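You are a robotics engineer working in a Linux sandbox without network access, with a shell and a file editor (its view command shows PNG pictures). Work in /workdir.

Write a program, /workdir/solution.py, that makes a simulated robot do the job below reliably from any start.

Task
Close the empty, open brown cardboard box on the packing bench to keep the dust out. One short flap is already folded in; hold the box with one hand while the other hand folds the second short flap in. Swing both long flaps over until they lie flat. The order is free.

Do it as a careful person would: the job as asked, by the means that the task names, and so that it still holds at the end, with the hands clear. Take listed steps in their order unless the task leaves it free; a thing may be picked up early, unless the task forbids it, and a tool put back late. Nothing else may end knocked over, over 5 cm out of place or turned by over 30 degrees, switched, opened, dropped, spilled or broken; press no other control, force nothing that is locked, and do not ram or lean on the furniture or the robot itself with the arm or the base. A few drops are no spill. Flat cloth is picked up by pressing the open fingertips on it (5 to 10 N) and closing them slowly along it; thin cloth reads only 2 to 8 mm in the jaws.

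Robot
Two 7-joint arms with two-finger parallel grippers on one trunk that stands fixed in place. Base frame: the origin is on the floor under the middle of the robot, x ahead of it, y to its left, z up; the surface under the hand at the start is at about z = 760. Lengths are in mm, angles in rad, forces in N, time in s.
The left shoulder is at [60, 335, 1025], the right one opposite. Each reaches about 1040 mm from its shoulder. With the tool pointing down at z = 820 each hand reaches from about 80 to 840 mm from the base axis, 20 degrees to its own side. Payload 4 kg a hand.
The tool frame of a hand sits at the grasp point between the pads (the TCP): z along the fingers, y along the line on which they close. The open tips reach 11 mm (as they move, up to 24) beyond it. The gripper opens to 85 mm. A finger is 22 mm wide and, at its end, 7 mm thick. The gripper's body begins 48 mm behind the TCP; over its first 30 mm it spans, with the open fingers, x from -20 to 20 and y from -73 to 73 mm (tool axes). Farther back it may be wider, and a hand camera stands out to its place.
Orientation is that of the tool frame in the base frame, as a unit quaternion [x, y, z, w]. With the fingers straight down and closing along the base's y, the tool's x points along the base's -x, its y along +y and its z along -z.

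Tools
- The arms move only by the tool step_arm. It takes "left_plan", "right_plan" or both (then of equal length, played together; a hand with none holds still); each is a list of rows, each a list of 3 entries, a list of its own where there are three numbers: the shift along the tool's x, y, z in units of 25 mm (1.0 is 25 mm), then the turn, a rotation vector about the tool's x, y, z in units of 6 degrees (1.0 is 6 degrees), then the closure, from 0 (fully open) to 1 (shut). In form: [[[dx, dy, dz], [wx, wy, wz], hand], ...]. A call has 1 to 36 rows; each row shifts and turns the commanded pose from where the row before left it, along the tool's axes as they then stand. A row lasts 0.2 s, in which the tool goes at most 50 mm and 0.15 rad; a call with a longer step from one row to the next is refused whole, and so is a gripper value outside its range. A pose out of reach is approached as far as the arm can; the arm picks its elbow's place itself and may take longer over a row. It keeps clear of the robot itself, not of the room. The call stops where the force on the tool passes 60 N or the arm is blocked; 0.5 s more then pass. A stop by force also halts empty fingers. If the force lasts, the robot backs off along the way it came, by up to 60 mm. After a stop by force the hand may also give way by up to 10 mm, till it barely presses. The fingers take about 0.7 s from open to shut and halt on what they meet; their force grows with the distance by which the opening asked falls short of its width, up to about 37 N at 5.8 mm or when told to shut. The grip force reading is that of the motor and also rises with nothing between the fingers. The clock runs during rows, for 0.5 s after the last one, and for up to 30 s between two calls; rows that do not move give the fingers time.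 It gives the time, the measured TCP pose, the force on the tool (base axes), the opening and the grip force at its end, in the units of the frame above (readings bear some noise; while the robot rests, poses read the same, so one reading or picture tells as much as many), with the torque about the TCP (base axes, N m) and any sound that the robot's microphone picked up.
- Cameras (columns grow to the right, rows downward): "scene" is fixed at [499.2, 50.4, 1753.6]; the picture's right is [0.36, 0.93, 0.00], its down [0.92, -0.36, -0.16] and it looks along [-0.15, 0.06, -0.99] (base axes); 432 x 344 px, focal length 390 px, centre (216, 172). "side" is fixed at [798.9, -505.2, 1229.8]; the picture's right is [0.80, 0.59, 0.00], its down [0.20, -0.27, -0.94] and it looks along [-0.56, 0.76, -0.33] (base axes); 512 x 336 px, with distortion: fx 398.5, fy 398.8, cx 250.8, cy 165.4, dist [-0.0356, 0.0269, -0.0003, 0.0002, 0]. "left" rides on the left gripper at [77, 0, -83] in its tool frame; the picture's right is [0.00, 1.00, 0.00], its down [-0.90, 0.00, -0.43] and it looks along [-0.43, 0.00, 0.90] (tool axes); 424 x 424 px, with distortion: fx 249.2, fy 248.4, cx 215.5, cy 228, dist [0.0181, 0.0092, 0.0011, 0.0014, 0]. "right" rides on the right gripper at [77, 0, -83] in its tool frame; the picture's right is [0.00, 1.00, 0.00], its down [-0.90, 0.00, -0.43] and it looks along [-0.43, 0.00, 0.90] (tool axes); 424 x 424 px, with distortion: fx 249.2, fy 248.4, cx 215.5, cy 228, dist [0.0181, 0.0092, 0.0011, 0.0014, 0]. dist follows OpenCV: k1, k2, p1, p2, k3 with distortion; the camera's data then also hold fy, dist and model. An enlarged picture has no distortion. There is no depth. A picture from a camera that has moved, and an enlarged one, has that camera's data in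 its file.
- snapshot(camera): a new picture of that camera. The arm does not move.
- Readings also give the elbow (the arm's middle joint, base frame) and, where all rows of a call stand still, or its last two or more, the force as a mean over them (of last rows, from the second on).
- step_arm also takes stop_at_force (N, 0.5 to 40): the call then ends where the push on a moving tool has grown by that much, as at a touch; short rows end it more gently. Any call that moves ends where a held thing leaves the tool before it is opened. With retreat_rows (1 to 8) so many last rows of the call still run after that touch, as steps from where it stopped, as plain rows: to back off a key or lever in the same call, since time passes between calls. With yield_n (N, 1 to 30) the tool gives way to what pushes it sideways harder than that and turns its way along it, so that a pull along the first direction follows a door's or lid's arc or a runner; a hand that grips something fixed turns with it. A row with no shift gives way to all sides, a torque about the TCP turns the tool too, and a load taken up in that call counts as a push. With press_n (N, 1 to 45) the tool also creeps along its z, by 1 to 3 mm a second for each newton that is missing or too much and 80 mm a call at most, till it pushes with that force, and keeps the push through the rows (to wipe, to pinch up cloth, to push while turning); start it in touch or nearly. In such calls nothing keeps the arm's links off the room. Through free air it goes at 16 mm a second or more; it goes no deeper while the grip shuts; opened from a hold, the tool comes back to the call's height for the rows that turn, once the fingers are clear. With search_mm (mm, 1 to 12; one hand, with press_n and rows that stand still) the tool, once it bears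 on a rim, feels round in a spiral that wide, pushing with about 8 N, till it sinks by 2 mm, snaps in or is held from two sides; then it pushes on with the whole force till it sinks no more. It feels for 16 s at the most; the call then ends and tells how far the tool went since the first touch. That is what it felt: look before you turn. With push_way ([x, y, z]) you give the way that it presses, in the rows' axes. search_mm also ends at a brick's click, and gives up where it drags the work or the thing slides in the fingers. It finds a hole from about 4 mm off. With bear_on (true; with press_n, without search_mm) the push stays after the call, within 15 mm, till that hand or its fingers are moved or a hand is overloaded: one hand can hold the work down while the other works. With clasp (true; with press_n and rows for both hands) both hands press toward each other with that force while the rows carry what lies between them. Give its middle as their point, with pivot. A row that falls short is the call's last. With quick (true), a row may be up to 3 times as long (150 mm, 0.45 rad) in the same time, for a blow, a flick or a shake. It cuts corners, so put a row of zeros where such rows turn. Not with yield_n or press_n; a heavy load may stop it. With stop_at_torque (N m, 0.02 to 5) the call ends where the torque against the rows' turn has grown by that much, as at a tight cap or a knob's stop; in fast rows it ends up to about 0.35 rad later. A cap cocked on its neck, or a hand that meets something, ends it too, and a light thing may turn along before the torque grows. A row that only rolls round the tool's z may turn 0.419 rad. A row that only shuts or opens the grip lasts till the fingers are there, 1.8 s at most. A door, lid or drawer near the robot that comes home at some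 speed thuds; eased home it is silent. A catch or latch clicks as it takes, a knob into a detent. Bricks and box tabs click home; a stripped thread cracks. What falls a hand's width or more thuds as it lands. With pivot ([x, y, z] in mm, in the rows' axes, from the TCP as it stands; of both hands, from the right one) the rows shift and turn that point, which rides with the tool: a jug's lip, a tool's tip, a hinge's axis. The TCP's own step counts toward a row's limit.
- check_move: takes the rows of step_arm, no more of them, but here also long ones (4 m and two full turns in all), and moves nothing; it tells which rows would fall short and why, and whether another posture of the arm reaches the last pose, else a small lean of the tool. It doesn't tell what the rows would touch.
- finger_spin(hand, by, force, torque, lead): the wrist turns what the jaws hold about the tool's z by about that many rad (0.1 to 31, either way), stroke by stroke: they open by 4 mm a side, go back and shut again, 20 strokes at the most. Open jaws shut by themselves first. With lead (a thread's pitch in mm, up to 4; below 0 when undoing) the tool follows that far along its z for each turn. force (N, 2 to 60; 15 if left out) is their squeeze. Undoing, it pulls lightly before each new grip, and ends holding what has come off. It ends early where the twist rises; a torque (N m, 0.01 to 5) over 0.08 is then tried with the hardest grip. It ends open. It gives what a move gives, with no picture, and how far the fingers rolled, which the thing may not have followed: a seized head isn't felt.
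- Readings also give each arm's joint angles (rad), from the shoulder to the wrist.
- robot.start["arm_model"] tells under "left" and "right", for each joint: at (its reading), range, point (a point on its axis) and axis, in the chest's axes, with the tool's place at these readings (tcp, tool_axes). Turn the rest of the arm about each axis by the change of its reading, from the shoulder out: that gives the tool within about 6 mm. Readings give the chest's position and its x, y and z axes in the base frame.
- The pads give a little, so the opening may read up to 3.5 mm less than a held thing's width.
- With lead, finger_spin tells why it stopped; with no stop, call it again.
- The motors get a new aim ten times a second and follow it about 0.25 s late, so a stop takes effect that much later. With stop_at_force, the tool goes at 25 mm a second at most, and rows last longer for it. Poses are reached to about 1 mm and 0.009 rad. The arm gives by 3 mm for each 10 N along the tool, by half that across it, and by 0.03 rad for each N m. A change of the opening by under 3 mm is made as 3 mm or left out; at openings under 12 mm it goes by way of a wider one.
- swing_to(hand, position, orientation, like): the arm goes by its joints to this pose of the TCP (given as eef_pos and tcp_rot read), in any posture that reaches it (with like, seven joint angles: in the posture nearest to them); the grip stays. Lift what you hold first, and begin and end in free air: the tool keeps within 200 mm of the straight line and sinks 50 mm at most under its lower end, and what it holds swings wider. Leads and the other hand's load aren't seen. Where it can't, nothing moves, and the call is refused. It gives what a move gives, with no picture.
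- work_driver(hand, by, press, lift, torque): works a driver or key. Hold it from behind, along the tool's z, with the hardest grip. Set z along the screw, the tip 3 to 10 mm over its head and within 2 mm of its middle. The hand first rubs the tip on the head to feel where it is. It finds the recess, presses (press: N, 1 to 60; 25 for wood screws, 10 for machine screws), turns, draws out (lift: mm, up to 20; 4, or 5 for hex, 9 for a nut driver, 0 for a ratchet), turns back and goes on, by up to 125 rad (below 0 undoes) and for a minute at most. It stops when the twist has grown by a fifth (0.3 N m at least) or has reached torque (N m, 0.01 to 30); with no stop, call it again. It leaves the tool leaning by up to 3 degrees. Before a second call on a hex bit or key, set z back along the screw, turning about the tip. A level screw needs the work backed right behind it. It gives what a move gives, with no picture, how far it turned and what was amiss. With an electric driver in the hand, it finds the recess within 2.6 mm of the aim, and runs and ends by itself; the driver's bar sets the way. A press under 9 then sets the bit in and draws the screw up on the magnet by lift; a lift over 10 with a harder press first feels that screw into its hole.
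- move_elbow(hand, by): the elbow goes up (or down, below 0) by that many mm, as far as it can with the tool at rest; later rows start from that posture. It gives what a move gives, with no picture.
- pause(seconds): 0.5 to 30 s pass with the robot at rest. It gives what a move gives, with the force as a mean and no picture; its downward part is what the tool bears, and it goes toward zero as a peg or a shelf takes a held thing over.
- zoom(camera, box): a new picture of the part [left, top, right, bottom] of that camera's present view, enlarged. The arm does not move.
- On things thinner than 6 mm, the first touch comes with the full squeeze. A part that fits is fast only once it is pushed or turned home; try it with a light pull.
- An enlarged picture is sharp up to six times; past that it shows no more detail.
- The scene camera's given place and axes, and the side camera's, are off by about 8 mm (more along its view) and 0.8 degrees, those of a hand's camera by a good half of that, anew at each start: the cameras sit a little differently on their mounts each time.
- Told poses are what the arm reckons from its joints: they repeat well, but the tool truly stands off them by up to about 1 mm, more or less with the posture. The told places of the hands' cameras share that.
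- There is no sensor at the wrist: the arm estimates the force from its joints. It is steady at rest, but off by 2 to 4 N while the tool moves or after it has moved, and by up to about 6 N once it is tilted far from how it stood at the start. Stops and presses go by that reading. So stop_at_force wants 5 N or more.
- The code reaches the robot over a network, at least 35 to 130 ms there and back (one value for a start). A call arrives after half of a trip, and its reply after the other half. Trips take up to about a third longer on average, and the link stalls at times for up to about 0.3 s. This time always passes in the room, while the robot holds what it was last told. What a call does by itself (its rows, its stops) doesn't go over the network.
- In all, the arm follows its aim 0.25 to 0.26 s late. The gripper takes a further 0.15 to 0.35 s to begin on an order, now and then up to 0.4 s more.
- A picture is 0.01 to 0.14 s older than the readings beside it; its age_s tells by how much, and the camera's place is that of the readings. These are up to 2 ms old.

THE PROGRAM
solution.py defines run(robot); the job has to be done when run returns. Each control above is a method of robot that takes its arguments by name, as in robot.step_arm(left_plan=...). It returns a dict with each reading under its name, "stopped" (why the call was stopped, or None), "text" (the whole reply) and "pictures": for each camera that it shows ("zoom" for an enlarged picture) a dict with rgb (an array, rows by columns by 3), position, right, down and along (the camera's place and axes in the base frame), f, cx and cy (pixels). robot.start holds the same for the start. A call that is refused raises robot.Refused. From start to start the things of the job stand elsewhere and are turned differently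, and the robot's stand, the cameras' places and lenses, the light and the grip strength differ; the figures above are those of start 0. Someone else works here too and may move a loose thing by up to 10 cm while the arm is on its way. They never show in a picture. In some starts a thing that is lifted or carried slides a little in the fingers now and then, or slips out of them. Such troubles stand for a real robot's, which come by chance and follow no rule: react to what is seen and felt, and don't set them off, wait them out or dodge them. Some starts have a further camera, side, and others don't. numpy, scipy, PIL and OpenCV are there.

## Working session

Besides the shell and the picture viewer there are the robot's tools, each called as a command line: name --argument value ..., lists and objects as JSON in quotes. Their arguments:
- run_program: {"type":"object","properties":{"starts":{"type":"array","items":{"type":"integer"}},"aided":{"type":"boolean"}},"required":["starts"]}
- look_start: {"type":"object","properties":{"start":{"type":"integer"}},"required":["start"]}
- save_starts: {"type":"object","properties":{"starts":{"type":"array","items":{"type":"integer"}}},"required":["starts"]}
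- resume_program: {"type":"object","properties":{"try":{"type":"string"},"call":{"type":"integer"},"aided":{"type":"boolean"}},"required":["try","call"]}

Start 0 reads:
time_s: 0.0
left_eef_pos: [394.5, 236.5, 1176.2]
left_tcp_rot: [0.0, 1.0, 0.0, 0.0]
left_wrist_force: [0.0, 0.0, 0.0]
left_torque: [0.0, 0.0, 0.0]
left_gripper_width: 85.2
left_finger_force: 0.1
left_joint angles: [-0.007, 0.098, -0.316, 1.344, 0.031, 1.703, 2.838]
left_elbow: [99.0, 336.0, 1443.9]
right_eef_pos: [369.8, -69.0, 1142.8]
right_tcp_rot: [0.001, 1.0, 0.0, 0.0]
right_wrist_force: [0.0, 0.0, 0.0]
right_torque: [0.0, 0.0, 0.0]
right_gripper_width: 85.2
right_finger_force: 0.1
right_joint angles: [0.679, 0.22, -0.024, 1.297, 0.005, 1.625, 2.438]
right_elbow: [135.2, -277.0, 1434.9]
chest position: [0.1, -0.1, 1024.6]
chest axes: [[1.0, -0.0002, 0.0], [0.0002, 1.0, 0.0], [0.0, 0.0, 1.0]]
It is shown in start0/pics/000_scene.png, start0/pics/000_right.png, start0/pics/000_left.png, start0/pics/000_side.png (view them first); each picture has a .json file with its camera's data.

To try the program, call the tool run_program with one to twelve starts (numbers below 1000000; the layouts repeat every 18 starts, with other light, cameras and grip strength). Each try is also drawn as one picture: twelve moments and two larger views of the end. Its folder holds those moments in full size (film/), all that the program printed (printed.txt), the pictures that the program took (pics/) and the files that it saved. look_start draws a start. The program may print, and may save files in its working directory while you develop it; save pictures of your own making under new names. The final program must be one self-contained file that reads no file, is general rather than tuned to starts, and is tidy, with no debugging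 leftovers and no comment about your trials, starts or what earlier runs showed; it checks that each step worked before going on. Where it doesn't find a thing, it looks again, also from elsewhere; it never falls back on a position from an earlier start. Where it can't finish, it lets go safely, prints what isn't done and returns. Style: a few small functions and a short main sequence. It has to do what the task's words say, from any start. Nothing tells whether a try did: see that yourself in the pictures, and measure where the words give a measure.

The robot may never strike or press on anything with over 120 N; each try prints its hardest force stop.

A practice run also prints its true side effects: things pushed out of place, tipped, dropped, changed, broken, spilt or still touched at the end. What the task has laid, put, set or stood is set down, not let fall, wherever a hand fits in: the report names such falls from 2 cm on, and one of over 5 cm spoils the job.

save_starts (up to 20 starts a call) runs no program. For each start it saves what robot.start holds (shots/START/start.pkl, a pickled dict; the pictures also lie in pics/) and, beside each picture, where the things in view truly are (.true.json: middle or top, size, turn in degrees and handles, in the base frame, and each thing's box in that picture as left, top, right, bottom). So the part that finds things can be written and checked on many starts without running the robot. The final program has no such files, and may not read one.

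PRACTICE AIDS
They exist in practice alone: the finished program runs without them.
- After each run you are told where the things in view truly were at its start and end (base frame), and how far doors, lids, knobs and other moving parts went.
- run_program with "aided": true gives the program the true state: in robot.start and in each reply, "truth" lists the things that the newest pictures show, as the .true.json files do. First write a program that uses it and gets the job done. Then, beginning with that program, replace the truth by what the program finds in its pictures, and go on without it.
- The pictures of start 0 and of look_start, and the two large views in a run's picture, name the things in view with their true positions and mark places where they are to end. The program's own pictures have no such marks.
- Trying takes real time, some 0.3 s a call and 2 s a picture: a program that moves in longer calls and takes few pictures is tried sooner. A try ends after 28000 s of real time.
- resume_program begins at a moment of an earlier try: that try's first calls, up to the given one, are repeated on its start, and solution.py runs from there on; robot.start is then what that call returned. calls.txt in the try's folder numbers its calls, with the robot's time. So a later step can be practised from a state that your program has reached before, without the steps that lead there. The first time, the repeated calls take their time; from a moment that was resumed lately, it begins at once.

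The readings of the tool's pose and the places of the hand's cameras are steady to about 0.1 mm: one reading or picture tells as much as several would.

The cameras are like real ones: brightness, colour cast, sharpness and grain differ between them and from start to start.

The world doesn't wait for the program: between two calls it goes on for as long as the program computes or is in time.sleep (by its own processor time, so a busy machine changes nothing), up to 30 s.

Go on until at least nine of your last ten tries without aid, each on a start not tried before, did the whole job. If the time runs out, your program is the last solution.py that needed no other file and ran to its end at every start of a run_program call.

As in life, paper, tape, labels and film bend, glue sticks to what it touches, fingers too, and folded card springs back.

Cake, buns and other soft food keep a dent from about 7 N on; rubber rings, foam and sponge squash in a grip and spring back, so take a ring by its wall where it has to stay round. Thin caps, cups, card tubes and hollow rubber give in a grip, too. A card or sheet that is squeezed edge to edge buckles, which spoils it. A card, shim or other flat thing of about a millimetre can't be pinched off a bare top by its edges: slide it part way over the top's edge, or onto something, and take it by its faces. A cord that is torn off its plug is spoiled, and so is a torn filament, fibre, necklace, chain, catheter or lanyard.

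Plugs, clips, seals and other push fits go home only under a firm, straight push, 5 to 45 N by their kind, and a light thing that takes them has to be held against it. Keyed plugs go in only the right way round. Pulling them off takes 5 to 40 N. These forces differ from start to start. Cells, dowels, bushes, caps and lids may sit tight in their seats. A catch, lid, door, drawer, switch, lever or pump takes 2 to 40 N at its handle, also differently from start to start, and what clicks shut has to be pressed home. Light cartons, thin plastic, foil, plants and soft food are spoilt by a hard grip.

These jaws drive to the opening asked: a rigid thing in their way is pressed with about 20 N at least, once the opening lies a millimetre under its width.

```bash
cd /workdir; ls -laR . | head -50; cat start0/pics/*.json; nproc; python3 --version
```

```text
.:
total 16
drwxr-xr-x  4 agent agent 4096 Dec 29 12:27 .
drwxr-xr-x 22 root  root  4096 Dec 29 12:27 ..
drwxr-xr-x  2 agent agent 4096 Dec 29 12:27 pics
drwxr-xr-x  3 agent agent 4096 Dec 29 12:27 start0

./pics:
total 8
drwxr-xr-x 2 agent agent 4096 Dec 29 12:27 .
drwxr-xr-x 4 agent agent 4096 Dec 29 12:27 ..

./start0:
total 12
drwxr-xr-x 3 agent agent 4096 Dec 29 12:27 .
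drwxr-xr-x 4 agent agent 4096 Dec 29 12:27 ..
drwxr-xr-x 2 agent agent 4096 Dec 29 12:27 pics

./start0/pics:
total 940
drwxr-xr-x 2 agent agent   4096 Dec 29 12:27 .
drwxr-xr-x 3 agent agent   4096 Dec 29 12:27 ..
-rw-r--r-- 1 agent agent    270 Jan  1  1970 000_left.json
-rw-r--r-- 1 agent agent 222067 Jan  1  1970 000_left.png
-rw-r--r-- 1 agent agent    267 Jan  1  1970 000_right.json
-rw-r--r-- 1 agent agent 257553 Jan  1  1970 000_right.png
-rw-r--r-- 1 agent agent    194 Jan  1  1970 000_scene.json
-rw-r--r-- 1 agent agent 215391 Jan  1  1970 000_scene.png
-rw-r--r-- 1 agent agent    274 Jan  1  1970 000_side.json
-rw-r--r-- 1 agent agent 235753 Jan  1  1970 000_side.png
{"position": [317.3, 236.9, 1259.4], "right": [-0.0001, 1.0, 0.0001], "down": [0.9027, 0.0001, 0.4304], "along": [0.4304, 0.0002, -0.9027], "f": 249.2, "cx": 215.5, "cy": 228.0, "fy": 248.4, "dist": [0.0181, 0.0092, 0.0011, 0.0014, 0], "model": "radial", "age_s": 0.026}{"position": [293.2, -69.6, 1226.7], "right": [0.001, 1.0, -0.0007], "down": [0.9028, -0.0006, 0.43], "along": [0.43, -0.0011, -0.9028], "f": 249.2, "cx": 215.5, "cy": 228.0, "fy": 248.4, "dist": [0.0181, 0.0092, 0.0011, 0.0014, 0], "model": "radial", "age_s": 0.027}{"position": [499.2, 50.4, 1753.6], "right": [0.3614, 0.9324, 0.0], "down": [0.9197, -0.3564, -0.1647], "along": [-0.1536, 0.0595, -0.9863], "f": 390.2, "cx": 216.0, "cy": 172.0, "age_s": 0.083}{"position": [798.9, -505.2, 1229.8], "right": [0.8043, 0.5943, 0.0], "down": [0.1984, -0.2686, -0.9426], "along": [-0.5602, 0.7581, -0.3339], "f": 398.5, "cx": 250.8, "cy": 165.4, "fy": 398.8, "dist": [-0.0356, 0.0269, -0.0003, 0.0002, 0], "model": "radial", "age_s": 0.09}2
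Python 3.13.15
```

View /workdir/start0/pics/000_scene.png

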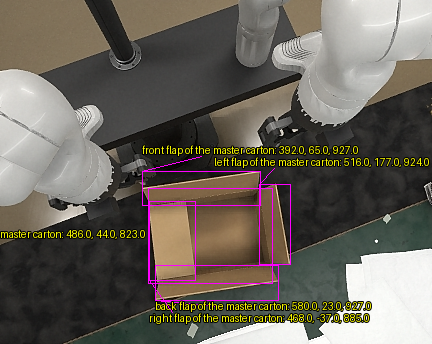

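View /workdir/start0/pics/000_side.png

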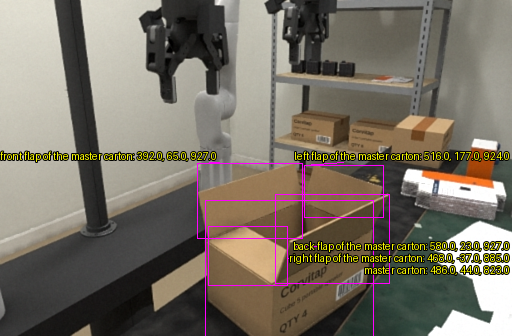

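View /workdir/start0/pics/000_left.png

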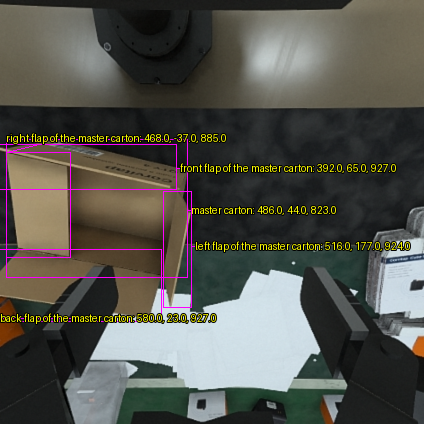

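View /workdir/start0/pics/000_right.png

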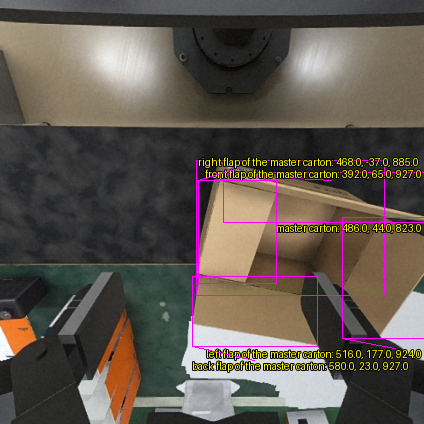

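save_starts --starts '[0,1,2,3,4,5,6,7,8,9,10,11,12,13,14,15,16,17]'

```text
shots/0: start.pkl, pics/000_scene.true.json, pics/000_right.true.json, pics/000_left.true.json, pics/000_side.true.json
shots/1: start.pkl, pics/000_scene.true.json, pics/000_right.true.json, pics/000_left.true.json, pics/000_side.true.json
shots/2: start.pkl, pics/000_scene.true.json, pics/000_right.true.json, pics/000_left.true.json, pics/000_side.true.json
shots/3: start.pkl, pics/000_scene.true.json, pics/000_right.true.json, pics/000_left.true.json, pics/000_side.true.json
shots/4: start.pkl, pics/000_scene.true.json, pics/000_right.true.json, pics/000_left.true.json, pics/000_side.true.json
shots/5: start.pkl, pics/000_scene.true.json, pics/000_right.true.json, pics/000_left.true.json, pics/000_side.true.json
shots/6: start.pkl, pics/000_scene.true.json, pics/000_right.true.json, pics/000_left.true.json, pics/000_side.true.json
shots/7: start.pkl, pics/000_scene.true.json, pics/000_right.true.json, pics/000_left.true.json, pics/000_side.true.json
shots/8: start.pkl, pics/000_scene.true.json, pics/000_right.true.json, pics/000_left.true.json, pics/000_side.true.json
shots/9: start.pkl, pics/000_scene.true.json, pics/000_right.true.json, pics/000_left.true.json, pics/000_side.true.json
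shots/10: start.pkl, pics/000_scene.true.json, pics/000_right.true.json, pics/000_left.true.json, pics/000_side.true.json
shots/11: start.pkl, pics/000_scene.true.json, pics/000_right.true.json, pics/000_left.true.json, pics/000_side.true.json
shots/12: start.pkl, pics/000_scene.true.json, pics/000_right.true.json, pics/000_left.true.json, pics/000_side.true.json
shots/13: start.pkl, pics/000_scene.true.json, pics/000_right.true.json, pics/000_left.true.json, pics/000_side.true.json
shots/14: start.pkl, pics/000_scene.true.json, pics/000_right.true.json, pics/000_left.true.json, pics/000_side.true.json
shots/15: start.pkl, pics/000_scene.true.json, pics/000_right.true.json, pics/000_left.true.json, pics/000_side.true.json
shots/16: start.pkl, pics/000_scene.true.json, pics/000_right.true.json, pics/000_left.true.json, pics/000_side.true.json
shots/17: start.pkl, pics/000_scene.true.json, pics/000_right.true.json, pics/000_left.true.json, pics/000_side.true.json
```

```bash
cd /workdir; ls -R shots/0; cat shots/0/pics/000_scene.true.json; echo; python3 -c "
import pickle
s=pickle.load(open('shots/0/start.pkl','rb'))
for k,v in s.items():
    if k=='pictures':
        for c,p in v.items(): print(c,{a:(b.shape if hasattr(b,'shape') and a=='rgb' else b) for a,b in p.items()})
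    else: print(k,repr(v))
"; pip list 2>/dev/null
```

```text
shots/0:
pics
start.pkl

shots/0/pics:
000_left.json
000_left.png
000_left.true.json
000_right.json
000_right.png
000_right.true.json
000_scene.json
000_scene.png
000_scene.true.json
000_side.json
000_side.png
000_side.true.json
{"time_s": 0.0, "things": [{"name": "master carton", "centre": [486.0, 44.0, 823.0], "size": [250.0, 170.0, 127.0], "yaw": -103.0, "tilt": 0, "foot_top_z": [760.0, 887.0], "box": [148, 188, 272, 283]}, {"name": "left flap of the master carton", "centre": [516.0, 177.0, 924.0], "handles": [[518.0, 186.0, 955.0]], "moves": "turns", "axis": [-0.98, 0.22, 0.0], "pivot": [513.0, 164.0, 885.0], "now": 108.0, "shut_open": [0.0, 108.0], "box": [259, 184, 290, 264]}, {"name": "front flap of the master carton", "centre": [392.0, 65.0, 927.0], "handles": [[383.0, 67.0, 958.0]], "moves": "turns", "axis": [-0.22, -0.98, 0.0], "pivot": [405.0, 62.0, 888.0], "now": 108.0, "shut_open": [0.0, 108.0], "box": [142, 171, 260, 205]}, {"name": "back flap of the master carton", "centre": [580.0, 23.0, 927.0], "handles": [[589.0, 20.0, 958.0]], "moves": "turns", "axis": [0.22, 0.98, 0.0], "pivot": [567.0, 25.0, 888.0], "now": 108.0, "shut_open": [0.0, 108.0], "box": [155, 265, 278, 300]}, {"name": "right flap of the master carton", "centre": [468.0, -37.0, 885.0], "handles": [[475.0, -5.0, 885.0]], "moves": "turns", "axis": [0.98, -0.22, 0.0], "pivot": [459.0, -77.0, 885.0], "now": -0.0, "shut_open": [0.0, 108.0], "box": [149, 201, 195, 280]}]}
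stopped None
text 'time_s: 0.0\nleft_eef_pos: [394.5, 236.5, 1176.2]\nleft_tcp_rot: [0.0, 1.0, 0.0, 0.0]\nleft_wrist_force: [0.0, 0.0, 0.0]\nleft_torque: [0.0, 0.0, 0.0]\nleft_gripper_width: 85.2\nleft_finger_force: 0.1\nleft_joint angles: [-0.007, 0.098, -0.316, 1.344, 0.031, 1.703, 2.838]\nleft_elbow: [99.0, 336.0, 1443.9]\nright_eef_pos: [369.8, -69.0, 1142.8]\nright_tcp_rot: [0.001, 1.0, 0.0, 0.0]\nright_wrist_force: [0.0, 0.0, 0.0]\nright_torque: [0.0, 0.0, 0.0]\nright_gripper_width: 85.2\nright_finger_force: 0.1\nright_joint angles: [0.679, 0.22, -0.024, 1.297, 0.005, 1.625, 2.438]\nright_elbow: [135.2, -277.0, 1434.9]\nchest position: [0.1, -0.1, 1024.6]\nchest axes: [[1.0, -0.0002, 0.0], [0.0002, 1.0, 0.0], [0.0, 0.0, 1.0]]'
time_s 0.0
left_eef_pos [394.5, 236.5, 1176.2]
left_tcp_rot [0.0, 1.0, 0.0, 0.0]
left_wrist_force [0.0, 0.0, 0.0]
left_torque [0.0, 0.0, 0.0]
left_gripper_width 85.2
left_finger_force 0.1
left_joint angles [-0.007, 0.098, -0.316, 1.344, 0.031, 1.703, 2.838]
left_elbow [99.0, 336.0, 1443.9]
right_eef_pos [369.8, -69.0, 1142.8]
right_tcp_rot [0.001, 1.0, 0.0, 0.0]
right_wrist_force [0.0, 0.0, 0.0]
right_torque [0.0, 0.0, 0.0]
right_gripper_width 85.2
right_finger_force 0.1
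right_joint angles [0.679, 0.22, -0.024, 1.297, 0.005, 1.625, 2.438]
right_elbow [135.2, -277.0, 1434.9]
chest position [0.1, -0.1, 1024.6]
chest axes [[1.0, -0.0002, 0.0], [0.0002, 1.0, 0.0], [0.0, 0.0, 1.0]]
scene {'position': array([ 499.2,   50.4, 1753.6]), 'right': array([0.3614, 0.9324, 0.    ]), 'down': array([ 0.9197, -0.3564, -0.1647]), 'along': array([-0.1536,  0.0595, -0.9863]), 'f': 390.2, 'cx': 216.0, 'cy': 172.0, 'age_s': 0.083, 'rgb': (344, 432, 3)}
right {'position': array([ 293.2,  -69.6, 1226.7]), 'right': array([ 1.e-03,  1.e+00, -7.e-04]), 'down': array([ 9.028e-01, -6.000e-04,  4.300e-01]), 'along': array([ 0.43  , -0.0011, -0.9028]), 'f': 249.2, 'cx': 215.5, 'cy': 228.0, 'fy': 248.4, 'dist': array([0.0181, 0.0092, 0.0011, 0.0014, 0.    ]), 'model': 'radial', 'age_s': 0.027, 'rgb': (424, 424, 3)}
left {'position': array([ 317.3,  236.9, 1259.4]), 'right': array([-1.e-04,  1.e+00,  1.e-04]), 'down': array([9.027e-01, 1.000e-04, 4.304e-01]), 'along': array([ 4.304e-01,  2.000e-04, -9.027e-01]), 'f': 249.2, 'cx': 215.5, 'cy': 228.0, 'fy': 248.4, 'dist': array([0.0181, 0.0092, 0.0011, 0.0014, 0.    ]), 'model': 'radial', 'age_s': 0.026, 'rgb': (424, 424, 3)}
side {'position': array([ 798.9, -505.2, 1229.8]), 'right': array([0.8043, 0.5943, 0.    ]), 'down': array([ 0.1984, -0.2686, -0.9426]), 'along': array([-0.5602,  0.7581, -0.3339]), 'f': 398.5, 'cx': 250.8, 'cy': 165.4, 'fy': 398.8, 'dist': array([-0.0356,  0.0269, -0.0003,  0.0002,  0.    ]), 'model': 'radial', 'age_s': 0.09, 'rgb': (336, 512, 3)}
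arm_model {'left': {'at': [-0.00681, 0.09791, -0.31573, 1.34443, 0.03089, 1.70414, 2.83825], 'range': [[-3.05433, 3.05433], [-2.19911, 2.19911], [-3.05433, 3.05433], [0.03491, 2.53073], [-3.05433, 3.05433], [-2.04204, 2.04204], [-3.05433, 3.05433]], 'point': [[60.0, 330.0, -128.4], [60.0, 335.4, 0.0], [80.5, 341.9, 209.4], [99.1, 336.0, 418.9], [294.3, 268.2, 446.8], [394.5, 236.6, 460.9], [394.4, 236.5, 293.4]], 'axis': [[0.0, 0.0, -1.0], [-0.0068, 1.0, 0.0], [0.0977, 0.0007, 0.9952], [0.3025, 0.9527, -0.0303], [0.9459, -0.2961, 0.1329], [0.2988, 0.9543, 0.0002], [0.0, 0.0002, -1.0]], 'slides': [False, False, False, False, False, False, False], 'tcp': [394.4, 236.5, 151.4], 'tool_axes': [[-1.0, 0.0001, 0.0], [0.0001, 1.0, 0.0002], [0.0, 0.0002, -1.0]]}, 'right': {'at': [0.67823, 0.22026, -0.02531, 1.29748, 0.00576, 1.62473, 2.43805], 'range': [[-3.05433, 3.05433], [-2.19911, 2.19911], [-3.05433, 3.05433], [0.03491, 2.53073], [-3.05433, 3.05433], [-2.04204, 2.04204], [-3.05433, 3.05433]], 'point': [[60.0, -330.0, -128.4], [63.4, -334.2, 0.0], [103.2, -310.3, 205.3], [134.8, -276.6, 410.6], [289.5, -137.3, 421.8], [370.2, -68.8, 427.4], [370.0, -68.7, 259.9]], 'axis': [[0.0, 0.0, 1.0], [-0.6274, 0.7787, 0.0], [-0.1701, -0.137, -0.9759], [-0.6464, 0.763, 0.0055], [-0.7621, -0.6453, -0.0532], [-0.6462, 0.7632, -0.0003], [0.0003, 0.0006, 1.0]], 'slides': [False, False, False, False, False, False, False], 'tcp': [369.9, -68.8, 117.9], 'tool_axes': [[-1.0, 0.001, 0.0003], [0.001, 1.0, -0.0006], [-0.0003, -0.0006, -1.0]]}}
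```

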